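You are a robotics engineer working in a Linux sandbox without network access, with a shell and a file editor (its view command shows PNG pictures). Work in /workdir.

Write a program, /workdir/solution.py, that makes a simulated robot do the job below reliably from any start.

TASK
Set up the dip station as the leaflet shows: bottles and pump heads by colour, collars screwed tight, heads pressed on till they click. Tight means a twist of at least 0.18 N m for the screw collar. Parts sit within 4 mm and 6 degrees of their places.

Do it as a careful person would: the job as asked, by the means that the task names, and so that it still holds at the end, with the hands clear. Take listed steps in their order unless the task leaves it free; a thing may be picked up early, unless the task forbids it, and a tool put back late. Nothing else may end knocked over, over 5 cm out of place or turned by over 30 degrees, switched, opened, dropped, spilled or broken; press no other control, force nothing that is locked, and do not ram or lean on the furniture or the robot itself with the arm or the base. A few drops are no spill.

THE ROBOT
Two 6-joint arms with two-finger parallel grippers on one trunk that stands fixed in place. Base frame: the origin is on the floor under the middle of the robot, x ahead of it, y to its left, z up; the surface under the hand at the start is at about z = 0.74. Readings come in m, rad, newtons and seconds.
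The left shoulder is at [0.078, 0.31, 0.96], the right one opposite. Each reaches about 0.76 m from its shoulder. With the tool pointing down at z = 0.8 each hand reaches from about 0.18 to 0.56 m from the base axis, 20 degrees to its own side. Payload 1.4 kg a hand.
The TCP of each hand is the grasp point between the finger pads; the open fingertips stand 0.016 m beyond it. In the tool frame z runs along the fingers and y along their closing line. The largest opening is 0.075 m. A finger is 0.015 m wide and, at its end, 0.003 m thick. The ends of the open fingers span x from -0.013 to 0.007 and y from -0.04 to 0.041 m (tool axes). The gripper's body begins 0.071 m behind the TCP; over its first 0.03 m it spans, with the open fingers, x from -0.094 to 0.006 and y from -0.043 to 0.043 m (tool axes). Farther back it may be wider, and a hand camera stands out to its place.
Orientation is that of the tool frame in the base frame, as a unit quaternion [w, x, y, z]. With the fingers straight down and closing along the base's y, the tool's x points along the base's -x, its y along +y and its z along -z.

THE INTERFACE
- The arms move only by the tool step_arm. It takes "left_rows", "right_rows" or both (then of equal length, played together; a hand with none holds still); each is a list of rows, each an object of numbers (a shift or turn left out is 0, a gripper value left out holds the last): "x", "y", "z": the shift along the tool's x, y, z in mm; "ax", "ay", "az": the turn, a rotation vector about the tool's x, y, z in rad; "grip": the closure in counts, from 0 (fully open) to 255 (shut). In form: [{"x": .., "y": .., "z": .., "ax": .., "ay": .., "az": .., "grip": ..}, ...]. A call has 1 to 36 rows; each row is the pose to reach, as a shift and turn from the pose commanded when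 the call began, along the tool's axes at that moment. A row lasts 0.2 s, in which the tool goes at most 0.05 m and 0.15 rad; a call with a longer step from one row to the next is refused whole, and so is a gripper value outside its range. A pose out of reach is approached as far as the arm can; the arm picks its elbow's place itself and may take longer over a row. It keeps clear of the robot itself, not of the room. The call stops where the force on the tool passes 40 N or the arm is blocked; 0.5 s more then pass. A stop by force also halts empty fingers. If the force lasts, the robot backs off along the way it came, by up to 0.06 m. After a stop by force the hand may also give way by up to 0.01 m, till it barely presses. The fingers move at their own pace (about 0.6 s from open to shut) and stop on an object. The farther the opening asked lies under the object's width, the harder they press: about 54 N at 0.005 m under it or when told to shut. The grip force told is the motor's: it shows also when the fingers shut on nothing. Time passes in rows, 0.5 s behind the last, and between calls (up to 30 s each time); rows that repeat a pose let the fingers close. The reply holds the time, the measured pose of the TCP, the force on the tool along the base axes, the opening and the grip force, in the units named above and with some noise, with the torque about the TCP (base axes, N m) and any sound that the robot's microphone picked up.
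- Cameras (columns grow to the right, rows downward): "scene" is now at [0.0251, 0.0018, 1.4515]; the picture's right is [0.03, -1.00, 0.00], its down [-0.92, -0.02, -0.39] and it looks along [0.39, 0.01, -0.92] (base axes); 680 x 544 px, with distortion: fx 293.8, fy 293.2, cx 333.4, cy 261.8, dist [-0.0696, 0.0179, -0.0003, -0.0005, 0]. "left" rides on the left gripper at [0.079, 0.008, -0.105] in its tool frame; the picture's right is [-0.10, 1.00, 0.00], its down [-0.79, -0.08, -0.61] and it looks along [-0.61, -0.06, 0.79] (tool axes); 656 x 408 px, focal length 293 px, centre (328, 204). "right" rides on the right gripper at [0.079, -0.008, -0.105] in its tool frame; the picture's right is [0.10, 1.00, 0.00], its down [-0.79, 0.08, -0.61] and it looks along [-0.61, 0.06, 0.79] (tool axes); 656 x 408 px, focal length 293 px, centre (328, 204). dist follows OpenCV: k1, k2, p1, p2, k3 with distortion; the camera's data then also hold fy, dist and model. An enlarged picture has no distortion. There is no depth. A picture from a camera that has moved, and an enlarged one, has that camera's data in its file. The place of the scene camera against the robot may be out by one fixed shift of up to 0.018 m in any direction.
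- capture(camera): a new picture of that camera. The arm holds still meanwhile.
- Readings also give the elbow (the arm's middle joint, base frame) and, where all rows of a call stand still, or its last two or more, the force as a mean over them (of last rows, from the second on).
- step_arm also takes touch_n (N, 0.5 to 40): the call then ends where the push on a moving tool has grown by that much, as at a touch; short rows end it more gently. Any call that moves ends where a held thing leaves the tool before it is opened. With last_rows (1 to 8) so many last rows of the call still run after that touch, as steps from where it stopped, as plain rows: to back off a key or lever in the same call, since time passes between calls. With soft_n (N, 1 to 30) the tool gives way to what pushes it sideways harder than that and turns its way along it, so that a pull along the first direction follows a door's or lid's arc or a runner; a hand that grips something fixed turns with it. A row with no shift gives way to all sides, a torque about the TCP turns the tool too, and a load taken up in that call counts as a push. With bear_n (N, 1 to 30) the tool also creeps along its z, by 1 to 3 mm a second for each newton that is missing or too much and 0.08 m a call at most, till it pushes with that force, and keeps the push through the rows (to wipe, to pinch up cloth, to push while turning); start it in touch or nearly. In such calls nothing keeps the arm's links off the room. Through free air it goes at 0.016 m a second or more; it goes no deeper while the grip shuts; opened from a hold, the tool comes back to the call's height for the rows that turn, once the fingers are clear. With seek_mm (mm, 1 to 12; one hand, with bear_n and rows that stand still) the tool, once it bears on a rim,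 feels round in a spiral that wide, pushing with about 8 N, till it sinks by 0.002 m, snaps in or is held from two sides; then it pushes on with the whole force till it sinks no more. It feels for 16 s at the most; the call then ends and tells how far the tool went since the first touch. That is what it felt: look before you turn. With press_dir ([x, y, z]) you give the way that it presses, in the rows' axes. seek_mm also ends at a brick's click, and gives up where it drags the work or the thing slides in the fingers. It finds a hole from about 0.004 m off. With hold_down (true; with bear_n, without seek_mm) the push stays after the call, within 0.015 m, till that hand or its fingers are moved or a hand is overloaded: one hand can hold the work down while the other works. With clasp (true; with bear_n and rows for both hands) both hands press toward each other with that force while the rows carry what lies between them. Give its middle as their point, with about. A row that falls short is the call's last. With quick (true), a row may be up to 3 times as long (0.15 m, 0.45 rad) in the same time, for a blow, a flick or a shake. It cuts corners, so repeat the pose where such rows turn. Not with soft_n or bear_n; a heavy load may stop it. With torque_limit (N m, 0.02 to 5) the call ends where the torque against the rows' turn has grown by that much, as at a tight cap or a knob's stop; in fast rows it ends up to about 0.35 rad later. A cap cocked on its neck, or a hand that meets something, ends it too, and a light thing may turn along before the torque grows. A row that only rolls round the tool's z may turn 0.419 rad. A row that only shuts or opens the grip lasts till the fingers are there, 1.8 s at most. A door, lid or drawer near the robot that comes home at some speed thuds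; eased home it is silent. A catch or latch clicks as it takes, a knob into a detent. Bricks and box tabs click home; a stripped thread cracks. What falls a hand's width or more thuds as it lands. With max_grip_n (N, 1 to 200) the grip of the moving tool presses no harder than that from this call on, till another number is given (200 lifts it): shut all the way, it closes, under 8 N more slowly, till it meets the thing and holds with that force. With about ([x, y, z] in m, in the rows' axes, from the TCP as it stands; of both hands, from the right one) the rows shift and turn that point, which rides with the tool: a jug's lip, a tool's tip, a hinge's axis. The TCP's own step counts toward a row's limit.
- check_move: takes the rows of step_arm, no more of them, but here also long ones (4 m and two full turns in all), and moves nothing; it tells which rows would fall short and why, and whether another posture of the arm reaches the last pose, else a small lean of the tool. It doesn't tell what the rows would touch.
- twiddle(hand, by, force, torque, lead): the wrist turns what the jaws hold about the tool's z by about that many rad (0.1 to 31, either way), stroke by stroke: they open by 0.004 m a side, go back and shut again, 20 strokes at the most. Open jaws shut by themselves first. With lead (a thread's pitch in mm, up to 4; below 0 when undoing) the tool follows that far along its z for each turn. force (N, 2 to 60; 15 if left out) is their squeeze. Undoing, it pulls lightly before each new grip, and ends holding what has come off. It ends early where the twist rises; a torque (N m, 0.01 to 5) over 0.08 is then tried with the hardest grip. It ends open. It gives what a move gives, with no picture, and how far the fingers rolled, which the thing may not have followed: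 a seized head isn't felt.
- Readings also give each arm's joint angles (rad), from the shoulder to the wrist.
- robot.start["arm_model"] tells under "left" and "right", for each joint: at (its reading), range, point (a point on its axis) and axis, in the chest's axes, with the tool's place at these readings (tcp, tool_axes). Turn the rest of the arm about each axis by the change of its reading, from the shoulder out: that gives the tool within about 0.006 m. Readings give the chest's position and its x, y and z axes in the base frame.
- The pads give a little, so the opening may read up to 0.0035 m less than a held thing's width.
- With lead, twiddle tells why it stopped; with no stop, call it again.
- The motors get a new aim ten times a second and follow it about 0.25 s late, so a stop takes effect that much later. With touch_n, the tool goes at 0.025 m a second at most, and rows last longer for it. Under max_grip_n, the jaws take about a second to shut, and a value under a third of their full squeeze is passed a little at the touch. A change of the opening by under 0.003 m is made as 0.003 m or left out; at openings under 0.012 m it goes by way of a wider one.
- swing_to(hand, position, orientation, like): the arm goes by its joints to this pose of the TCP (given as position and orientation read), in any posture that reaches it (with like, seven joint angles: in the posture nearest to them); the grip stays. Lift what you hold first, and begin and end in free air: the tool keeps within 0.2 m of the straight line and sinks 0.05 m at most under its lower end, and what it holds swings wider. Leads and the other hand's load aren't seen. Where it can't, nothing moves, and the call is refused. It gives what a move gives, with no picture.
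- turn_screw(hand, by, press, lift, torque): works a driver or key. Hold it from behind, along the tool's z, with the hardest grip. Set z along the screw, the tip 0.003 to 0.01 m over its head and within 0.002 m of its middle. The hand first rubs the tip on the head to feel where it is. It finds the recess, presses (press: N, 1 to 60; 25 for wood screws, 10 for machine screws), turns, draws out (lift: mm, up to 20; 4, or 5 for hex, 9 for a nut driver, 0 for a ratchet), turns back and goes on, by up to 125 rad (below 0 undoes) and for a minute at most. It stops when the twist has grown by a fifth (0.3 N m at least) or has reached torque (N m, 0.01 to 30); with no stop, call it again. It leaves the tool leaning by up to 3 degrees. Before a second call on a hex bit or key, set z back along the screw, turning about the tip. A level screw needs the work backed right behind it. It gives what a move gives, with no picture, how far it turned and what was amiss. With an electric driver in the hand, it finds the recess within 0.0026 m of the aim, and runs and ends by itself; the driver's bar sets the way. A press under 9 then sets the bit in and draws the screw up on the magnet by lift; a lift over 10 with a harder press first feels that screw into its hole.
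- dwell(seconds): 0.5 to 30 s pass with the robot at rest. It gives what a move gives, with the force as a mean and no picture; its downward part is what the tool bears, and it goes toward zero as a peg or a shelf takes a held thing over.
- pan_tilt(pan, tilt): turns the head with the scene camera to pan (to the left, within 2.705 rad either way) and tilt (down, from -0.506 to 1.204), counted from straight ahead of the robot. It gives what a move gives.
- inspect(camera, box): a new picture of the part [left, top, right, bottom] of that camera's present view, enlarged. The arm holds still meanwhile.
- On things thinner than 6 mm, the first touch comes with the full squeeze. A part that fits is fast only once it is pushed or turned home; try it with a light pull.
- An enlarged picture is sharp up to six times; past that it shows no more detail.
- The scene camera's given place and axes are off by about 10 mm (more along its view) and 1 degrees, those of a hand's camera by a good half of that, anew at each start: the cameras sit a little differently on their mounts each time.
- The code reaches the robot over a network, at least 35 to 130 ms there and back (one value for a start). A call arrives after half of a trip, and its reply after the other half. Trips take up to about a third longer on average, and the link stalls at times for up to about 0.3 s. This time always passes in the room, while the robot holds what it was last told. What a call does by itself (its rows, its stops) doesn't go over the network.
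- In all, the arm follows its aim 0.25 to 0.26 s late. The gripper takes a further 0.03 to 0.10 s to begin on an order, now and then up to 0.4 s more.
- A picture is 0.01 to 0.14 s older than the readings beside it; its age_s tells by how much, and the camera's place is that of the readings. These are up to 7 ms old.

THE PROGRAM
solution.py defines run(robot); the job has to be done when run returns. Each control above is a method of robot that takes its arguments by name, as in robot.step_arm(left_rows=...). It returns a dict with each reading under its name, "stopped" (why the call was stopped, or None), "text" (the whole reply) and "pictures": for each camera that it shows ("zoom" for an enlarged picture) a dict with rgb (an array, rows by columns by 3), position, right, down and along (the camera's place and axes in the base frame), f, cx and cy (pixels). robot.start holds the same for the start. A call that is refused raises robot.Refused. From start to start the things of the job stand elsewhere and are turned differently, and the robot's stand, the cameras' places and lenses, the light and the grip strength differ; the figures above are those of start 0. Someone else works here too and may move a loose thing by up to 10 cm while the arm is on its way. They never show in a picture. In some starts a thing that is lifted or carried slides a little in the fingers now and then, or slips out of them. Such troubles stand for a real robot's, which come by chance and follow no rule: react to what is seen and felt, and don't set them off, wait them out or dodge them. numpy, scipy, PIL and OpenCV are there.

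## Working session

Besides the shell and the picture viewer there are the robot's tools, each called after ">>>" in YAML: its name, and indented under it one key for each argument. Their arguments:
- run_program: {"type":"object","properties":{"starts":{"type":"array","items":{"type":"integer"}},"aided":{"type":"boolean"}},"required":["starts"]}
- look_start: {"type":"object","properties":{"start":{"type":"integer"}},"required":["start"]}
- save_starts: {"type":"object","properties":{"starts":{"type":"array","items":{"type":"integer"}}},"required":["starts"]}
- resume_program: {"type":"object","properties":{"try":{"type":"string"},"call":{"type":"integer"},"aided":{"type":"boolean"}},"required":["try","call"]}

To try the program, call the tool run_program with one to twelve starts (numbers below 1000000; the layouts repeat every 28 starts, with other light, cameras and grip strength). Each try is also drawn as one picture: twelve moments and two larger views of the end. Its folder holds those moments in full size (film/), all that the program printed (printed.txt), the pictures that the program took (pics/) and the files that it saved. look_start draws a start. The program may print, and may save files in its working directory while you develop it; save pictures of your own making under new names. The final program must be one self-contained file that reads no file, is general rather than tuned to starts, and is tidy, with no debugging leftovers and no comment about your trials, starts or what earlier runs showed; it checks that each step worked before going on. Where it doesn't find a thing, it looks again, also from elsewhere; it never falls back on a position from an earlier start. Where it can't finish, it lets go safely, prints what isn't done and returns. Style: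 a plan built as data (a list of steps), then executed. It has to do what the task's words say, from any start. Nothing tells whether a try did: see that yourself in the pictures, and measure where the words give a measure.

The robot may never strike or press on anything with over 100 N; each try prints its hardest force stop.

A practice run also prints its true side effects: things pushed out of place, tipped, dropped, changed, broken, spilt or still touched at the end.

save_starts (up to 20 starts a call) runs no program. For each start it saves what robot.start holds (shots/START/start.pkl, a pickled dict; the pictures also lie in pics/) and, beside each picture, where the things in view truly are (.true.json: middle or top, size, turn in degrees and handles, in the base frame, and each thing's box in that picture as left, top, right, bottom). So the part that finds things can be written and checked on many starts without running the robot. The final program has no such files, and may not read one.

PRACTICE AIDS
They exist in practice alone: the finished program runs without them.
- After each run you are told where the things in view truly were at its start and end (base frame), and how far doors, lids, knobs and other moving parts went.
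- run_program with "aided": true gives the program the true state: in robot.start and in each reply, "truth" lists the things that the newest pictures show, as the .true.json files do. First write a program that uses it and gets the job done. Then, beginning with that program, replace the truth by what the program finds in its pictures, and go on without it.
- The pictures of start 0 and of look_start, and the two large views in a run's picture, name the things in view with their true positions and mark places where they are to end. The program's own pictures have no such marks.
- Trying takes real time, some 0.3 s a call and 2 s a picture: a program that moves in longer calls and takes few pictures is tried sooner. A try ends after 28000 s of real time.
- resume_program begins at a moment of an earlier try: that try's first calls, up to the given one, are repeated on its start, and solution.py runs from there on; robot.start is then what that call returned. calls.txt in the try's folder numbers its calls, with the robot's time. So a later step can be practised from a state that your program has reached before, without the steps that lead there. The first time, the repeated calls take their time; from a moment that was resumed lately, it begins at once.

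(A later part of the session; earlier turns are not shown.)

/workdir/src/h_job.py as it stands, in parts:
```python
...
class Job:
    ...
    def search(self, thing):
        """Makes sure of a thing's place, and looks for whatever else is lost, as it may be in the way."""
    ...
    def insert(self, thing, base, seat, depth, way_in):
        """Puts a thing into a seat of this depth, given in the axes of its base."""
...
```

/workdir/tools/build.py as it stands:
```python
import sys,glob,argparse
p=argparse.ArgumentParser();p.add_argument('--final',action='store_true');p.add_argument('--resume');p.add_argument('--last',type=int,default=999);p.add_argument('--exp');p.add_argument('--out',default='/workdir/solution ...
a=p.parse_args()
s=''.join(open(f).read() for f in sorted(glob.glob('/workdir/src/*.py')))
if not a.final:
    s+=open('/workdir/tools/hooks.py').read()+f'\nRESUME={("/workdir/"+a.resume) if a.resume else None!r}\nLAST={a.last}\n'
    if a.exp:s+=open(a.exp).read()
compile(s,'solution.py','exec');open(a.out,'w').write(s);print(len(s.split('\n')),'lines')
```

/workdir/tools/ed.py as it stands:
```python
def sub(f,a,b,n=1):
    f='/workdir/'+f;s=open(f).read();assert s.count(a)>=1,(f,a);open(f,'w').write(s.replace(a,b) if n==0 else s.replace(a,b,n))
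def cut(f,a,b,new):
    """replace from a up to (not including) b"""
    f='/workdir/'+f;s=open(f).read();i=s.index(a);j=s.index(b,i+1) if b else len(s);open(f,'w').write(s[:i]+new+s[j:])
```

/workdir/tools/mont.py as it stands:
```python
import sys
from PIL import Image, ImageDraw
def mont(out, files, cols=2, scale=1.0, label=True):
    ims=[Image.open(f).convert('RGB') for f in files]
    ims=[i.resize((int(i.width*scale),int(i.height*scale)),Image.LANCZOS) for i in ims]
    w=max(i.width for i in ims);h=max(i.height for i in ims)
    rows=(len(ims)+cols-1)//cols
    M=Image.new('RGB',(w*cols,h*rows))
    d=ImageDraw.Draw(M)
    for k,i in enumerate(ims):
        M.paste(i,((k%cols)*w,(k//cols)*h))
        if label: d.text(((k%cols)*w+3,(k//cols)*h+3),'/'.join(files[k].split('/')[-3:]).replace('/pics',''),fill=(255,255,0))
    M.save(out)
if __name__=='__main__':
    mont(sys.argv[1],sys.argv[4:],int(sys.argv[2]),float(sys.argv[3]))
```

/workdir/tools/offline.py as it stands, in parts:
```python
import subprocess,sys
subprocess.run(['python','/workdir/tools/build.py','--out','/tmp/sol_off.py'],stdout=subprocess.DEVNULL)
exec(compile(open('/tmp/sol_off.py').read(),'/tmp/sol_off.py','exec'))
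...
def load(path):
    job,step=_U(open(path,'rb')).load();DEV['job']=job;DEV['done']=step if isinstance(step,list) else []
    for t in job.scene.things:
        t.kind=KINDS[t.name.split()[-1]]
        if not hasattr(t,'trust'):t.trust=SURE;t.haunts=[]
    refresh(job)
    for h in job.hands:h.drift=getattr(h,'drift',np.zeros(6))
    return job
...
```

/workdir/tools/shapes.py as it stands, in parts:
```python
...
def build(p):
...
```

>>> resume_program:
  try: "053_start84"
  call: 732

```text
start 84: the program ran to its end; ended at 1316 s after 41 calls; force stops 0; side effects: none; picture: runs/056_start84/film.png
truly, at the start (base frame, m): drip pan middle [0.38, 0.172, 0.752], turned -61.0 degrees; red dip bottle middle [0.68, 0.226, 0.801], turned -93.0 degrees; pump middle [0.628, -0.24, 0.826], turned -90.0 degrees; yellow dip bottle middle [0.525, 0.213, 0.801], turned -97.0 degrees; pump middle [0.628, -0.3, 0.826], turned -90.0 degrees; green dip bottle middle [0.627, 0.407, 0.801], turned -46.0 degrees; pump middle [0.628, -0.36, 0.826], turned -90.0 degrees; screw collar middle [0.56, -0.216, 0.749], turned -94.0 degrees; red pump head middle [0.343, -0.15, 0.752], turned 172.0 degrees; screw collar middle [0.484, -0.251, 0.749], turned -95.0 degrees; yellow pump head middle [0.335, -0.29, 0.752], turned -168.0 degrees; screw collar middle [0.56, -0.371, 0.749], turned -85.0 degrees; green pump head middle [0.42, -0.017, 0.752], turned -151.0 degrees
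truly, at the end (base frame, m): drip pan middle [0.539, -0.001, 0.758], turned -90.0 degrees; red dip bottle middle [0.608, 0.085, 0.807], turned -91.0 degrees; pump middle [0.608, 0.085, 0.834], turned -88.0 degrees; yellow dip bottle middle [0.608, 0.0, 0.807], turned -90.0 degrees; pump middle [0.608, -0.001, 0.834], turned -64.0 degrees; green dip bottle middle [0.608, -0.085, 0.807], turned -90.0 degrees; pump middle [0.608, -0.084, 0.834], turned -45.0 degrees; screw collar middle [0.608, -0.085, 0.871], turned -78.0 degrees; red pump head middle [0.343, -0.15, 0.752], turned 172.0 degrees; screw collar middle [0.608, 0.085, 0.865], turned -73.0 degrees; yellow pump head middle [0.335, -0.29, 0.752], turned -168.0 degrees; screw collar middle [0.608, 0.0, 0.865], turned -69.0 degrees; green pump head middle [0.42, -0.017, 0.752], turned -151.0 degrees
out rows 13 extra 1.6 elbow 31..66 end [0.3 1.7 3.3] rest [0.4 1.4 3.3] [3.1, 1.1, -0.7] 
in  rows 13 extra 1.6 elbow 66..16 end [ 2.2 -1.4  3.6] rest [ 2.8 -1.1  5.2] [-1.9, 0.3, -1.0] 
out rows 13 extra 1.8 elbow 31..66 end [-2.8  0.1 -3.8] rest [-2.8  0.  -3.8] [3.8, 1.5, 0.5] 
in  rows 13 extra 1.7 elbow 66..16 end [ 1.5 -0.7  1.6] rest [ 2.2 -0.6  4.8] [-3.7, 0.1, -1.0] 
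out rows 13 extra 1.4 elbow 31..66 end [-2.5 -0.5 -4.5] rest [-2.3 -0.7 -4.4] [2.6, 0.2, 0.3] 
in  rows 13 extra 1.7 elbow 66..16 end [3.2 0.1 3.9] rest [3.2 0.1 5.2] [-3.3, -0.1, -0.4] 
stroke rows 2 extra 0.7 elbow 34..34 end [-2.2  0.3 -3. ] rest [-3.1  0.3 -4.3] [3.1, -0.3, -0.7] 
back   rows 2 extra 1.2 elbow 16..16 end [ 3.5 -0.1  5.2] rest [ 2.3 -0.6  3.8] [-2.7, 0.4, 0.4] 
stroke rows 3 extra 1.3 elbow 34..45 end [-3.2  1.1 -2.8] rest [-3.1  1.  -4. ] [4.2, 0.3, 0.2] 
back   rows 3 extra 1.2 elbow 34..16 end [ 3.5 -1.5  3.6] rest [ 3.3 -1.7  4.4] [-3.4, -0.2, -0.4] 
stroke rows 4 extra 1.6 elbow 34..53 end [-3.   1.9 -1.4] rest [-3.6  2.  -2.5] [3.6, -0.6, -0.6] 
back   rows 4 extra 1.4 elbow 45..16 end [ 2.5 -2.5 -0.6] rest [ 3.  -2.4  0.7] [-2.5, -0.5, 0.2] 
stroke rows 6 extra 1.8 elbow 34..65 end [-4.3  2.6 -3.2] rest [-3.5  2.5 -2.9] [3.3, -0.7, -0.4] 
back   rows 6 extra 2.0 elbow 60..16 end [ 2.8 -3.1  3.1] rest [ 2.9 -2.9  3.6] [-3.2, 0.0, -0.6] 
stroke rows 9 extra 2.0 elbow 34..76 end [-4.4  1.6 -2.8] rest [-3.5  1.4 -2.4] [3.0, 0.3, -0.8] 
back   rows 9 extra 2.4 elbow 73..16 end [ 2.9 -1.4  3.9] rest [ 3.6 -1.   5.5] [-4.5, -0.3, 0.5] 
stroke rows 13 extra 2.2 elbow 34..83 end [-2.9  0.4 -4.6] rest [-2.8  0.  -4.6] [2.1, 1.9, -0.1] 
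back   rows 13 extra 2.2 elbow 82..16 end [ 0.7 -0.6 -0.5] rest [ 1.6 -0.6  1.3] [-1.3, -0.4, -0.9] 
stroke rows 21 extra 2.1 elbow 34..70 end [-0.7  3.1  5.4] rest [-0.6  2.3  5. ] [-3.2, -2.0, 0.2] 
back   rows 21 extra 2.3 elbow 73..16 end [ 0.2 -2.6 -3. ] rest [ 0.5 -3.3 -2. ] [-3.5, -0.3, -0.5]
```

```bash
cd /workdir; python - <<'E'
import sys;sys.path.insert(0,'tools')
from ed import *
sub('tools/build.py',"if not a.final:\n","if a.final:\n    import re\n    s=''.join(l for l in s.splitlines(True) if not re.search(r'\\bsay\\(|\\bDEV\\b|\\bsnap\\(',l))\nelse:\n")
E
python tools/build.py --final --out /tmp/final.py; python -m pyflakes /tmp/final.py 2>&1 | head; grep -nE "\bU\b|truth|dev_collar|\brel\(" /tmp/final.py; awk 'length>130' /tmp/final.py | wc -l; python tools/build.py
```

```text
2174 lines
python3.13: No module named pyflakes
15
2339 lines
```

>>> run_program:
  starts: [69,84,85,86,87,88]
  aided: true

```text
start 69: the program ran to its end; ended at 1596 s after 952 calls; force stops 0; side effects: none; picture: runs/057_start69/film.png
truly, at the start (base frame, m): drip pan middle [0.356, 0.122, 0.752], turned -89.0 degrees; red dip bottle middle [0.56, 0.301, 0.801], turned -75.0 degrees; pump middle [0.628, -0.24, 0.826], turned -90.0 degrees; yellow dip bottle middle [0.526, 0.2, 0.801], turned -102.0 degrees; pump middle [0.628, -0.3, 0.826], turned -90.0 degrees; green dip bottle middle [0.53, 0.391, 0.801], turned -41.0 degrees; pump middle [0.628, -0.36, 0.826], turned -90.0 degrees; screw collar middle [0.505, -0.184, 0.749], turned -93.0 degrees; red pump head middle [0.353, -0.21, 0.752], turned 154.0 degrees; screw collar middle [0.561, -0.274, 0.749], turned -81.0 degrees; yellow pump head middle [0.518, -0.444, 0.752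], turned -149.0 degrees; screw collar middle [0.512, -0.351, 0.749], turned -72.0 degrees; green pump head middle [0.437, -0.119, 0.752], turned -178.0 degrees
truly, at the end (base frame, m): drip pan middle [0.54, -0.001, 0.758], turned -90.0 degrees; red dip bottle middle [0.608, 0.084, 0.807], turned -90.0 degrees; pump middle [0.608, 0.085, 0.834], turned -56.0 degrees; yellow dip bottle middle [0.608, 0.0, 0.807], turned -90.0 degrees; pump middle [0.608, -0.001, 0.834], turned -69.0 degrees; green dip bottle middle [0.608, -0.086, 0.807], turned 180.0 degrees; pump middle [0.608, -0.085, 0.834], turned -43.0 degrees; screw collar middle [0.608, -0.086, 0.865], turned -112.0 degrees; red pump head middle [0.592, 0.085, 0.912], turned -90.0 degrees; screw collar middle [0.608, 0.0, 0.865], turned -70.0 degrees; yellow pump head middle [0.592, -0.001, 0.912], turned -90.0 degrees; screw collar middle [0.608, 0.084, 0.865], turned -21.0 degrees; green pump head middle [0.592, -0.085, 0.912], turned -90.0 degrees; leaflet middle [0.776, 0.281, 0.873], turned -93.0 degrees
put the right bottle into its pocket: the green bottle doesn't show in the fingers as it was taken
left: 0

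start 84: the program ran to its end; ended at 1450 s after 849 calls; force stops 0; side effects: none; picture: runs/057_start84/film.png
truly, at the start (base frame, m): drip pan middle [0.38, 0.172, 0.752], turned -61.0 degrees; red dip bottle middle [0.68, 0.226, 0.801], turned -93.0 degrees; pump middle [0.628, -0.24, 0.826], turned -90.0 degrees; yellow dip bottle middle [0.525, 0.213, 0.801], turned -97.0 degrees; pump middle [0.628, -0.3, 0.826], turned -90.0 degrees; green dip bottle middle [0.627, 0.407, 0.801], turned -46.0 degrees; pump middle [0.628, -0.36, 0.826], turned -90.0 degrees; screw collar middle [0.56, -0.216, 0.749], turned -94.0 degrees; red pump head middle [0.343, -0.15, 0.752], turned 172.0 degrees; screw collar middle [0.484, -0.251, 0.749], turned -95.0 degrees; yellow pump head middle [0.335, -0.29, 0.752], turned -168.0 degrees; screw collar middle [0.56, -0.371, 0.749], turned -85.0 degrees; green pump head middle [0.42, -0.017, 0.752], turned -151.0 degrees
truly, at the end (base frame, m): drip pan middle [0.54, -0.001, 0.758], turned -90.0 degrees; red dip bottle middle [0.608, 0.084, 0.807], turned -90.0 degrees; pump middle [0.608, 0.085, 0.834], turned -41.0 degrees; yellow dip bottle middle [0.608, 0.0, 0.807], turned -90.0 degrees; pump middle [0.608, -0.001, 0.834], turned -56.0 degrees; green dip bottle middle [0.607, -0.085, 0.807], turned -90.0 degrees; pump middle [0.607, -0.086, 0.834], turned -50.0 degrees; screw collar middle [0.607, -0.085, 0.865], turned -105.0 degrees; red pump head middle [0.592, 0.085, 0.912], turned -90.0 degrees; screw collar middle [0.608, 0.084, 0.865], turned -61.0 degrees; yellow pump head middle [0.591, -0.001, 0.912], turned -91.0 degrees; screw collar middle [0.608, 0.0, 0.865], turned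 -59.0 degrees; green pump head middle [0.591, -0.086, 0.912], turned -90.0 degrees
left: 0

start 85: the program ran to its end; ended at 1599 s after 943 calls; force stops 0; side effects: none; picture: runs/057_start85/film.png
truly, at the start (base frame, m): drip pan middle [0.398, 0.123, 0.752], turned -114.0 degrees; red dip bottle middle [0.609, 0.307, 0.801], turned -68.0 degrees; pump middle [0.628, -0.24, 0.826], turned -90.0 degrees; yellow dip bottle middle [0.527, 0.228, 0.801], turned -75.0 degrees; pump middle [0.628, -0.3, 0.826], turned -90.0 degrees; green dip bottle middle [0.437, 0.414, 0.801], turned -55.0 degrees; pump middle [0.628, -0.36, 0.826], turned -90.0 degrees; screw collar middle [0.574, -0.196, 0.749], turned -110.0 degrees; red pump head middle [0.306, -0.145, 0.752], turned 164.0 degrees; screw collar middle [0.511, -0.21, 0.749], turned -99.0 degrees; yellow pump head middle [0.468, -0.339, 0.752], turned 160.0 degrees; screw collar middle [0.571, -0.333, 0.749], turned -67.0 degrees; green pump head middle [0.352, -0.053, 0.752], turned -156.0 degrees
truly, at the end (base frame, m): drip pan middle [0.541, 0.0, 0.758], turned -90.0 degrees; red dip bottle middle [0.608, 0.085, 0.807], turned -90.0 degrees; pump middle [0.608, 0.086, 0.834], turned -61.0 degrees; yellow dip bottle middle [0.607, 0.0, 0.807], turned -90.0 degrees; pump middle [0.607, 0.001, 0.834], turned -68.0 degrees; green dip bottle middle [0.608, -0.085, 0.807], turned -90.0 degrees; pump middle [0.608, -0.085, 0.834], turned -64.0 degrees; screw collar middle [0.607, 0.0, 0.865], turned -118.0 degrees; red pump head middle [0.591, 0.086, 0.913], turned -90.0 degrees; screw collar middle [0.608, -0.085, 0.865], turned -114.0 degrees; yellow pump head middle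 [0.591, 0.001, 0.912], turned -91.0 degrees; screw collar middle [0.608, 0.085, 0.865], turned -11.0 degrees; green pump head middle [0.591, -0.085, 0.912], turned -90.0 degrees; leaflet middle [0.785, 0.307, 0.873], turned -82.0 degrees
left: 0

start 86: the program ran to its end; ended at 1532 s after 854 calls; force stops 0; side effects: none; picture: runs/057_start86/film.png
truly, at the start (base frame, m): drip pan middle [0.362, 0.149, 0.752], turned -72.0 degrees; red dip bottle middle [0.533, 0.301, 0.801], turned -105.0 degrees; pump middle [0.628, -0.24, 0.826], turned -90.0 degrees; yellow dip bottle middle [0.571, 0.2, 0.801], turned -102.0 degrees; pump middle [0.628, -0.3, 0.826], turned -90.0 degrees; green dip bottle middle [0.46, 0.419, 0.801], turned -87.0 degrees; pump middle [0.628, -0.36, 0.826], turned -90.0 degrees; screw collar middle [0.431, -0.076, 0.749], turned -68.0 degrees; red pump head middle [0.352, -0.194, 0.752], turned 152.0 degrees; screw collar middle [0.554, -0.251, 0.749], turned -76.0 degrees; yellow pump head middle [0.433, -0.328, 0.752], turned 175.0 degrees; screw collar middle [0.53, -0.329, 0.749], turned -89.0 degrees; green pump head middle [0.417, -0.175, 0.752], turned -176.0 degrees
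truly, at the end (base frame, m): drip pan middle [0.54, 0.0, 0.758], turned -90.0 degrees; red dip bottle middle [0.607, 0.085, 0.807], turned -90.0 degrees; pump middle [0.607, 0.085, 0.834], turned -69.0 degrees; yellow dip bottle middle [0.608, 0.0, 0.807], turned -91.0 degrees; pump middle [0.608, 0.0, 0.834], turned -60.0 degrees; green dip bottle middle [0.608, -0.085, 0.807], turned -90.0 degrees; pump middle [0.607, -0.085, 0.834], turned -63.0 degrees; screw collar middle [0.608, -0.085, 0.865], turned -107.0 degrees; red pump head middle [0.591, 0.085, 0.912], turned -90.0 degrees; screw collar middle [0.607, 0.085, 0.865], turned -41.0 degrees; yellow pump head middle [0.591, 0.0, 0.912], turned -91.0 degrees; screw collar middle [0.608, 0.0, 0.865], turned -84.0 degrees; green pump head middle [0.59, -0.085, 0.912], turned -90.0 degrees; leaflet middle [0.763, 0.174, 0.873], turned -89.0 degrees
left: 0

start 87: the program ran to its end; ended at 1528 s after 893 calls; force stops 0; side effects: none; picture: runs/057_start87/film.png
truly, at the start (base frame, m): drip pan middle [0.405, 0.263, 0.752], turned -78.0 degrees; red dip bottle middle [0.645, 0.315, 0.801], turned -88.0 degrees; pump middle [0.628, -0.24, 0.826], turned -90.0 degrees; yellow dip bottle middle [0.535, 0.241, 0.801], turned -68.0 degrees; pump middle [0.628, -0.3, 0.826], turned -90.0 degrees; green dip bottle middle [0.499, 0.411, 0.801], turned -95.0 degrees; pump middle [0.628, -0.36, 0.826], turned -90.0 degrees; screw collar middle [0.525, -0.2, 0.749], turned -119.0 degrees; red pump head middle [0.329, -0.181, 0.752], turned 167.0 degrees; screw collar middle [0.495, -0.274, 0.749], turned -79.0 degrees; yellow pump head middle [0.441, -0.348, 0.752], turned -146.0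 degrees; screw collar middle [0.539, -0.37, 0.749], turned -53.0 degrees; green pump head middle [0.342, -0.038, 0.752], turned -168.0 degrees
truly, at the end (base frame, m): drip pan middle [0.54, 0.0, 0.758], turned -90.0 degrees; red dip bottle middle [0.608, 0.085, 0.807], turned -90.0 degrees; pump middle [0.608, 0.085, 0.834], turned -48.0 degrees; yellow dip bottle middle [0.607, 0.0, 0.807], turned -90.0 degrees; pump middle [0.607, -0.001, 0.834], turned -39.0 degrees; green dip bottle middle [0.608, -0.085, 0.807], turned -91.0 degrees; pump middle [0.608, -0.085, 0.834], turned -73.0 degrees; screw collar middle [0.607, 0.0, 0.865], turned -131.0 degrees; red pump head middle [0.591, 0.085, 0.912], turned -90.0 degrees; screw collar middle [0.608, 0.085, 0.865], turned -26.0 degrees; yellow pump head middle [0.591, 0.0, 0.912], turned -91.0 degrees; screw collar middle [0.608, -0.085, 0.865], turned -43.0 degrees; green pump head middle [0.592, -0.085, 0.912], turned -90.0 degrees
left: 0

start 88: the program ran to its end; ended at 1469 s after 905 calls; force stops 0; side effects: none; picture: runs/057_start88/film.png
truly, at the start (base frame, m): drip pan middle [0.376, 0.125, 0.752], turned -66.0 degrees; red dip bottle middle [0.541, 0.3, 0.801], turned -94.0 degrees; pump middle [0.628, -0.24, 0.826], turned -90.0 degrees; yellow dip bottle middle [0.547, 0.222, 0.801], turned -87.0 degrees; pump middle [0.628, -0.3, 0.826], turned -90.0 degrees; green dip bottle middle [0.457, 0.387, 0.801], turned -104.0 degrees; pump middle [0.628, -0.36, 0.826], turned -90.0 degrees; screw collar middle [0.388, -0.084, 0.749], turned -88.0 degrees; red pump head middle [0.357, -0.262, 0.752], turned 178.0 degrees; screw collar middle [0.526, -0.174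, 0.749], turned -91.0 degrees; yellow pump head middle [0.413, -0.395, 0.752], turned -175.0 degrees; screw collar middle [0.527, -0.358, 0.749], turned -92.0 degrees; green pump head middle [0.438, -0.21, 0.752], turned -180.0 degrees
truly, at the end (base frame, m): drip pan middle [0.54, 0.0, 0.758], turned -90.0 degrees; red dip bottle middle [0.608, 0.085, 0.807], turned -90.0 degrees; pump middle [0.608, 0.085, 0.834], turned -58.0 degrees; yellow dip bottle middle [0.608, 0.0, 0.807], turned -90.0 degrees; pump middle [0.608, 0.0, 0.834], turned -52.0 degrees; green dip bottle middle [0.607, -0.086, 0.807], turned -90.0 degrees; pump middle [0.607, -0.086, 0.834], turned -38.0 degrees; screw collar middle [0.608, 0.0, 0.865], turned -80.0 degrees; red pump head middle [0.592, 0.085, 0.912], turned -90.0 degrees; screw collar middle [0.608, 0.085, 0.865], turned -83.0 degrees; yellow pump head middle [0.591, 0.001, 0.912], turned -92.0 degrees; screw collar middle [0.607, -0.086, 0.865], turned -81.0 degrees; green pump head middle [0.591, -0.086, 0.912], turned -90.0 degrees; leaflet middle [0.741, 0.261, 0.873], turned -83.0 degrees
left: 0
```

```bash
cd /workdir; python - <<'E'
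import pickle,glob,numpy as np
for d in sorted(glob.glob('runs/057*')):
    P=pickle.load(open(d+'/pieces.pkl','rb'))
    print(d,len(P),[(c,n,round(float(a),2),round(float(b),2)) for c,n,a,b in P if a>0.6 and b<0.35][:14])
E
grep -h "CHECK" runs/057*/log.txt | cut -c1-130 | head -18; grep -h "False" runs/057*/log.txt | grep confirm | cut -c1-150; grep -h "not in\|ARC" runs/057*/log.txt | cut -c1-100
```

```text
runs/057_start69 996 [(16, 'green head', 0.74, 0.29), (81, 'yellow bottle', 0.63, 0.02), (81, 'yellow bottle', 0.63, 0.02), (86, 'yellow bottle', 0.63, 0.01), (86, 'yellow bottle', 0.63, 0.01), (86, 'yellow bottle', 0.63, 0.01), (89, 'yellow bottle', 0.63, 0.0), (89, 'yellow bottle', 0.62, 0.0), (93, 'yellow bottle', 0.63, 0.01), (93, 'yellow bottle', 0.63, 0.01), (115, 'red bottle', 0.63, 0.01), (115, 'red bottle', 0.63, 0.01), (123, 'red bottle', 0.61, 0.01), (123, 'red bottle', 0.61, 0.01)]
runs/057_start84 838 [(16, 'red head', 0.72, 0.24), (75, 'yellow bottle', 0.64, 0.0), (75, 'yellow bottle', 0.64, 0.0), (78, 'yellow bottle', 0.65, 0.0), (78, 'yellow bottle', 0.65, 0.0), (78, 'yellow bottle', 0.65, 0.0), (103, 'red bottle', 0.65, 0.01), (103, 'red bottle', 0.64, 0.01), (107, 'red bottle', 0.85, 0.32), (107, 'red bottle', 0.64, 0.01), (107, 'red bottle', 0.84, 0.32), (107, 'red bottle', 0.64, 0.01), (107, 'red bottle', 0.84, 0.32), (107, 'red bottle', 0.64, 0.01)]
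runs/057_start85 967 [(16, 'green head', 0.84, 0.01), (85, 'yellow bottle', 0.63, 0.0), (85, 'yellow bottle', 0.64, 0.0), (85, 'yellow bottle', 0.64, 0.0), (89, 'yellow bottle', 0.63, 0.0), (89, 'yellow bottle', 0.63, 0.0), (89, 'yellow bottle', 0.63, 0.0), (93, 'yellow bottle', 0.64, 0.0), (93, 'yellow bottle', 0.85, 0.35), (93, 'yellow bottle', 0.64, 0.0), (93, 'yellow bottle', 0.85, 0.35), (93, 'yellow bottle', 0.64, 0.0), (97, 'yellow bottle', 0.64, 0.0), (97, 'yellow bottle', 0.64, 0.0)]
runs/057_start86 791 [(81, 'yellow bottle', 0.65, 0.0), (81, 'yellow bottle', 0.65, 0.0), (84, 'yellow bottle', 0.66, 0.0), (108, 'red bottle', 0.63, 0.01), (108, 'red bottle', 0.63, 0.01), (115, 'red bottle', 0.62, 0.01), (115, 'red bottle', 0.62, 0.01), (118, 'red bottle', 0.64, 0.01), (118, 'red bottle', 0.64, 0.01), (122, 'red bottle', 0.63, 0.01), (122, 'red bottle', 0.63, 0.01), (146, 'green bottle', 0.9, 0.25), (146, 'green bottle', 0.89, 0.23), (146, 'green bottle', 0.62, 0.0)]
runs/057_start87 857 [(16, 'yellow head', 0.73, 0.01), (16, 'green head', 0.81, 0.0), (87, 'yellow bottle', 0.64, 0.01), (87, 'yellow bottle', 0.64, 0.01), (94, 'yellow bottle', 0.64, 0.02), (94, 'yellow bottle', 0.64, 0.02), (97, 'yellow bottle', 0.65, 0.01), (97, 'yellow bottle', 0.65, 0.01), (103, 'yellow bottle', 0.66, 0.02), (103, 'yellow bottle', 0.66, 0.02), (134, 'red bottle', 0.65, 0.01), (134, 'red bottle', 0.65, 0.01), (137, 'red bottle', 0.62, 0.01), (137, 'red bottle', 0.62, 0.01)]
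runs/057_start88 822 [(80, 'yellow bottle', 0.65, 0.0), (80, 'yellow bottle', 0.65, 0.0), (83, 'yellow bottle', 0.66, 0.0), (83, 'yellow bottle', 0.66, 0.0), (83, 'yellow bottle', 0.66, 0.0), (106, 'red bottle', 0.68, 0.01), (106, 'red bottle', 0.68, 0.01), (112, 'red bottle', 0.68, 0.01), (112, 'red bottle', 0.68, 0.01), (119, 'red bottle', 0.68, 0.01), (119, 'red bottle', 0.67, 0.01), (124, 'red bottle', 0.68, 0.01), (124, 'red bottle', 0.68, 0.01), (147, 'green bottle', 0.64, 0.03)]
[948 1592s] CHECK yellow head [-0.2 -0.6  0.  -0.2  0.7  0.3] err [-0.2  1.1  0.4] yaw 0.3 tilt 0
[950 1592s] CHECK red head [-0.   0.4  0.2  1.8  1.4 -0.6] err [-0.3  0.8  0.7] yaw -0.6 tilt 2
[952 1592s] CHECK green head [-0.6  0.   0.1 -0.6  1.3 -0. ] err [0.2 1.5 0.7] yaw -0.0 tilt 1
[845 1447s] CHECK yellow head [-0.2 -0.5 -0.  -0.8  0.6 -0.6] err [0.7 1.1 0.4] yaw 0.4 tilt 1
[847 1447s] CHECK red head [ 0.   0.4  0.   0.8  0.9 -0.4] err [0.  0.9 0.4] yaw -0.4 tilt 1
[849 1447s] CHECK green head [-0.4 -0.5  0.2 -0.5  1.4 -0.3] err [1.  2.  0.8] yaw -0.3 tilt 1
[939 1596s] CHECK yellow head [-0.3  0.1  0.   0.1  0.7 -0.8] err [0.6 0.2 0.4] yaw 0.2 tilt 0
[941 1596s] CHECK red head [-0.1  0.3  0.9  1.1  0.4  0.4] err [ 0.6 -0.5  0.2] yaw 0.4 tilt 1
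[943 1596s] CHECK green head [-0.1  0.   0.1  1.   0.6 -0.9] err [1.1 0.8 0.4] yaw -0.9 tilt 0
[850 1528s] CHECK yellow head [-0.3 -0.   0.1  0.9  1.8 -1.1] err [0.7 0.9 0.8] yaw -0.1 tilt 1
[852 1528s] CHECK red head [-0.2  0.2  0.1  1.8  0.2  0.1] err [0.1 0.2 0.3] yaw 0.1 tilt 1
[854 1528s] CHECK green head [-0.6 -0.6  0.2 -1.   1.6 -0.4] err [0.9 1.4 0.8] yaw -0.4 tilt 1
[889 1524s] CHECK yellow head [-0.4 -0.4  0.1 -0.2  1.1 -0.5] err [0.5 0.5 0.5] yaw 0.5 tilt 0
[891 1524s] CHECK red head [-0.1  0.3  0.1  1.5  1.5  0.3] err [0.9 0.1 0.7] yaw 0.3 tilt 1
[893 1524s] CHECK green head [-0.4 -0.   0.1 -0.3  1.6  0.1] err [0.3 0.8 0.9] yaw 0.1 tilt 1
[901 1466s] CHECK yellow head [-0.   0.2  0.1 -0.3  0.2 -1.4] err [ 0.5 -0.1  0.3] yaw 0.6 tilt 1
[903 1466s] CHECK red head [-0.1  0.2  0.1  1.5  1.   0.4] err [ 0.4 -0.1  0.5] yaw 0.4 tilt 1
[905 1466s] CHECK green head [-0.4 -0.4  0.2 -1.5  1.3  0.2] err [0.9 2.  0.7] yaw 0.2 tilt 1
[130 218s]   confirm red bottle False 0.41 188 w0.36 m0.83  moved [0. 0. 0. 0. 0. 0.] err [ 1.4 -0.6  1.4] yaw -0.3 tilt 1
[150 259s]   confirm green bottle False 0.60 420 w0.62 m0.53  moved [0. 0. 0. 0. 0. 0.] err [ 3.6 -0.8  1.9] yaw 0.8 tilt 2
[157 270s]   confirm green bottle False 0.61 428 w0.61 m0.55  moved [0. 0. 0. 0. 0. 0.] err [ 3.5 -0.5  2.1] yaw 0.6 tilt 2
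[160 275s]   confirm green bottle False 0.59 413 w0.59 m0.49  moved [0. 0. 0. 0. 0. 0.] err [4.1 0.1 2.2] yaw 0.0 tilt 1
[162 275s]   confirm green bottle False 0.34 237 w0.10 m0.63  moved [0. 0. 0. 0. 0. 0.] err [ 4.2 -0.8  2.7] yaw -0.0 tilt 1
[165 282s]   confirm green bottle False 0.60 424 w0.59 m0.58  moved [0. 0. 0. 0. 0. 0.] err [ 4.1 -0.4  1.8] yaw -0.0 tilt 2
[110 200s]   confirm red bottle False 0.41 188 w0.36 m0.80  moved [0. 0. 0. 0. 0. 0.] err [ 1.  -0.3  1. ] yaw -0.1 tilt 0
[130 243s]   confirm green bottle False 0.54 385 w0.53 m0.57  moved [0. 0. 0. 0. 0. 0.] err [ 2.9 -0.6  2.1] yaw -0.4 tilt 2
[144 266s]   confirm green bottle False 0.52 375 w0.51 m0.60  moved [0. 0. 0. 0. 0. 0.] err [0.8 0.4 0.8] yaw -0.3 tilt 1
[148 275s]   confirm green bottle False 0.42 232 w0.39 m0.47  moved [0. 0. 0. 0. 0. 0.] err [0.4 0.5 1. ] yaw 0.1 tilt 0
[153 274s]   confirm green bottle False 0.52 372 w0.47 m0.56  moved [0. 0. 0. 0. 0. 0.] err [ 1.8 -0.7  1.7] yaw -0.4 tilt 1
[157 281s]   confirm green bottle False 0.51 365 w0.47 m0.52  moved [0. 0. 0. 0. 0. 0.] err [ 1.4 -0.5  2. ] yaw -0.2 tilt 1
[159 281s]   confirm green bottle False 0.50 356 w0.45 m0.56  moved [0. 0. 0. 0. 0. 0.] err [ 1.5 -0.4  1.8] yaw -0.2 tilt 1
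[162 292s]   confirm green bottle False 0.42 229 w0.42 m0.52  moved [0. 0. 0. 0. 0. 0.] err [ 2.1 -0.3  1.7] yaw -0.6 tilt 0
[259 472s]   confirm pump False 0.41 84 w0.21 m0.54  moved [0. 0. 0. 0. 0. 0.] err [0.9 0.2 0.4] yaw 0.7 tilt 1
[524 987s]   confirm collar False 0.32 27 w0.23 m0.51  moved [0. 0. 0. 0. 0. 0.] err [-0.2  0.4  0.6] yaw -4.3 tilt 0
[126 220s]   confirm red bottle False 0.44 194 w0.39 m0.81  moved [0. 0. 0. 0. 0. 0.] err [0.8 0.2 1. ] yaw -0.2 tilt 0
[152 275s]   confirm green bottle False 0.46 250 w0.45 m0.59  moved [0. 0. 0. 0. 0. 0.] err [0.5 0.1 0.9] yaw 0.2 tilt 0
[177 314s]   confirm green bottle False 0.62 438 w0.61 m0.56  moved [0. 0. 0. 0. 0. 0.] err [1.6 0.1 1.2] yaw -0.4 tilt 1
[185 329s]   confirm green bottle False 0.44 254 w0.40 m0.56  moved [0. 0. 0. 0. 0. 0.] err [1.6 0.3 1.5] yaw -0.6 tilt 0
[234 422s]   confirm pump False 0.45 77 w0.23 m0.79  moved [0. 0. 0. 0. 0. 0.] err [ 1.7 -1.2  2.6] yaw -0.5 tilt 1
[247 449s]   confirm pump False 0.43 86 w0.38 m0.85  moved [0. 0. 0. 0. 0. 0.] err [0.7 1.  0.5] yaw -0.3 tilt 1
[264 476s]   confirm pump False 0.44 68 w0.14 m0.79  moved [0. 0. 0. 0. 0. 0.] err [ 1.2 -1.2  1.3] yaw -0.5 tilt 1
[275 500s]   confirm pump False 0.36 78 w0.25 m1.00  moved [0. 0. 0. 0. 0. 0.] err [0.2 0.4 0.5] yaw -0.5 tilt 1
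[160 280s]   confirm green bottle False 0.39 215 w0.37 m0.68  moved [0. 0. 0. 0. 0. 0.] err [ 1.7 -0.7  1.2] yaw 0.3 tilt 0
[231 405s]   confirm pump False 0.45 93 w0.25 m0.74  moved [0. 0. 0. 0. 0. 0.] err [1.  1.  0.6] yaw 1.1 tilt 1
[262 460s]   confirm pump False 0.35 75 w0.22 m0.76  moved [0. 0. 0. 0. 0. 0.] err [-0.2  0.2  0.6] yaw 0.6 tilt 1
[275 486s]   confirm collar False 0.67 56 w0.31 m0.58  moved [0. 0. 0. 0. 0. 0.] err [ 0.4 -0.3  0.5] yaw 2.0 tilt 0
[370 666s] ARC left 50.0 29.999999999999996 -70.0
[549 953s] ARC right 70.0 45.0 -29.999999999999996
[694 1197s] ARC right 50.0 70.0 -30.000000000000004
[293 524s] ARC left 50.0 29.999999999999996 -70.0
[469 822s] ARC right 70.0 45.0 -29.999999999999996
[614 1070s] ARC right 50.0 80.0 -20.000000000000004
[319 570s] ARC left 50.0 35.0 -65.0
[459 821s] ARC left 70.0 29.999999999999996 -45.0
[638 1138s] ARC right 50.0 70.0 -25.0
[324 573s] ARC left 50.0 35.0 -65.0
[460 817s] ARC left 70.0 29.999999999999996 -45.0
[611 1109s] ARC right 50.0 75.0 -24.999999999999996
[348 612s] ARC left 50.0 29.999999999999996 -70.0
[475 839s] ARC left 50.0 10.0 -55.0
[658 1142s] ARC right 50.0 65.0 -25.0
[300 521s] ARC left 50.0 29.999999999999996 -70.0
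[422 736s] ARC left 50.0 10.0 -55.0
[611 1023s] ARC right 50.0 70.0 -29.999999999999996
```

```bash
cd /workdir; L=runs/057_start69/log.txt; n=$(grep -n "STEP 6" $L | head -1 | cut -d: -f1); sed -n "$n,+75p" $L | grep -v "  look" | cut -c1-200
```

```text
[135 225s] STEP 6 put the right bottle into its pocket
[135 225s] HOP green bottle left lean 70 True [616.  -94.3 745.6] tilt 0>0
[137 234s]   confirm green bottle True 0.84 197 w0.73 m0.91  moved [ 0. -0.  0.  0. -0. -0.] err [0.  1.9 0.3] yaw -0.2 tilt 0
[141 239s]   confirm green bottle True 0.85 251 w0.79 m0.87  moved [-0.  0. -0. -0. -0.  0.] err [0.  1.9 0.3] yaw -0.2 tilt 0
[143 242s]   gripped 45.699999999999996 [ 0.5  0.3 -0.1  0.1 -0.2  0.4] [-1.1 -0.3  2.1]
[146 244s]   confirm green bottle True 0.63 184 w0.49 m0.69  moved [ 3.2  3.   1.   1.1 -1.2  0.1] err [2.  4.8 2.2] yaw 0.7 tilt 2
[150 259s]   confirm green bottle False 0.60 420 w0.62 m0.53  moved [0. 0. 0. 0. 0. 0.] err [ 3.6 -0.8  1.9] yaw 0.8 tilt 2
[150 259s]   line up [ 5.7  5.6 13.6  1.4  0.  -0.2]
[157 270s]   confirm green bottle False 0.61 428 w0.61 m0.55  moved [0. 0. 0. 0. 0. 0.] err [ 3.5 -0.5  2.1] yaw 0.6 tilt 2
[157 270s]   line up [-1.1 -2.6  1.8 -0.1  0.6 -0.4]
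[160 275s]   confirm green bottle False 0.59 413 w0.59 m0.49  moved [0. 0. 0. 0. 0. 0.] err [4.1 0.1 2.2] yaw 0.0 tilt 1
[160 275s]   line up [ 0.2  0.3 -2.1  0.2  0.   0. ]
[162 275s]   confirm green bottle False 0.34 237 w0.10 m0.63  moved [0. 0. 0. 0. 0. 0.] err [ 4.2 -0.8  2.7] yaw -0.0 tilt 1
[162 275s]   line up [ 0.1  0.5 -2.6  0.3  0.1 -0. ]
[162 275s] TROUBLE the green bottle doesn't show in the fingers as it was taken
[165 282s]   confirm green bottle False 0.60 424 w0.59 m0.58  moved [0. 0. 0. 0. 0. 0.] err [ 4.1 -0.4  1.8] yaw -0.0 tilt 2
[166 286s] RELEASE green bottle [422.7  -2.  740.3] tilt 1 lean 68
[171 297s]   confirm green bottle True 0.68 472 w0.71 m0.82  moved [-0.1  0.   0.1  0.1  0.3  0.2] err [ 1.8 -1.5  1.1] yaw 0.5 tilt 2
[173 302s]   lowered [ 1.6 -1.1 -1.3 -0.2 -0.5 -0.2] [-0.8  1.1  0.3]
[178 306s]   confirm green bottle True 0.89 583 w0.85 m0.94  moved [-0.5  0.9  0.   0.   0.  -0.5] err [-0.4 -1.   0.3] yaw 0.1 tilt 0
[179 308s] STEP 6 put the right bottle into its pocket
[179 308s] TRACK green bottle [423.8  -2.2 765. ]
[189 332s] IDENTIFIED green bottle 22 of 121 0.92 754 c0.35 True tilt 0 [-194.2    5.1    0.2] err [-1.3 -0.9  0.2] yaw 0.6 tilt 0
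[189 332s] HOP green bottle right lean 40 True [616.2 -94.5 745.6] tilt 0>0
[193 373s]   confirm green bottle True 0.93 237 w0.94 m0.92  moved [ 0.   1.4  0.   0.  -0.  -0.2] err [-1.1  0.4  0.2] yaw 0.3 tilt 0
[197 378s]   confirm green bottle True 0.89 241 w0.88 m0.91  moved [ 0.   0.3  0.   0.  -0.   0. ] err [-1.1  0.8  0.2] yaw 0.3 tilt 0
[199 382s]   gripped 45.699999999999996 [ 0.7 -0.1  0.2  0.1 -0.2 -0.5] [-0.9 -0.9  2. ]
[202 383s]   confirm green bottle True 0.80 212 w0.84 m0.85  moved [ 0.8  1.8 -1.1 -0.1  0.3 -0. ] err [ 0.6  3.7 -1.5] yaw -0.2 tilt 2
[205 394s]   confirm green bottle True 0.66 404 w0.79 m0.89  moved [-0.8 -0.   0.9  0.1 -0.4  0.6] err [3.2 0.5 0.7] yaw 0.0 tilt 1
[205 394s]   line up [-4.5  4.3 15.4  0.8  0.8  1.1]
[208 397s]   confirm green bottle True 0.68 401 w0.80 m0.90  moved [-0.  -0.1 -0.2 -0.  -0.1  0. ] err [ 2.6 -0.1 -0.6] yaw 0.3 tilt 1
[208 397s]   line up [ 0.6 -2.7 -1.9 -0.5  0.1  0.3]
[211 400s]   confirm green bottle True 0.67 395 w0.79 m0.91  moved [-0.1 -0.  -0.1 -0.  -0.1  0. ] err [ 2.7  0.3 -0.5] yaw 0.6 tilt 0
[211 400s]   line up [ 0.2  1.1  0.2 -0.2 -0.3 -0.3]
[212 405s]   lowered [ 2.6  1.8 -1.   0.  -0.3  0. ] [-0.3 -0.4  0.6]
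[214 405s]   confirm green bottle True 0.47 201 w0.42 m0.86  moved [-0.8 -0.2  0.5 -0.  -0.2  0.1] err [2.  0.3 0.2] yaw 0.2 tilt 0
[219 413s]   confirm green bottle True 0.78 347 w0.86 m0.87  moved [-1.8 -1.1  0.5 -0.2 -0.1 -0.4] err [-0.5  0.3  0.5] yaw -0.3 tilt 0
[219 413s] SEATED green bottle [ 0.7  0.1  0.5 -0.2 -0.1 -0.2]
[219 413s] STEP 7 put a pump into the left bottle
```

```bash
cd /workdir; python tools/mont.py view/m.jpg 2 0.5 runs/057_start69/ov_0150_l.jpg runs/057_start69/ov_0150_r.jpg runs/057_start69/ov_0130_l.jpg runs/057_start69/ov_0130_r.jpg; python - <<'E'
import pickle,glob,numpy as np
for d in sorted(glob.glob('runs/057*')):
    P=pickle.load(open(d+'/pieces.pkl','rb'))
    b=np.array([b for c,n,a,b in P if 'head' in n and c>40 and a>.6])
    print(d,len(b),np.percentile(b,[0,1,5,20,50]).round(2))
E
```

```text
runs/057_start69 131 [0.12 0.12 0.14 0.27 0.7 ]
runs/057_start84 99 [0.33 0.35 0.4  0.41 0.53]
runs/057_start85 122 [0.51 0.52 0.53 0.56 0.67]
runs/057_start86 92 [0.11 0.12 0.43 0.62 0.73]
runs/057_start87 93 [0.43 0.43 0.43 0.48 0.61]
runs/057_start88 97 [0.34 0.34 0.35 0.37 0.62]
```

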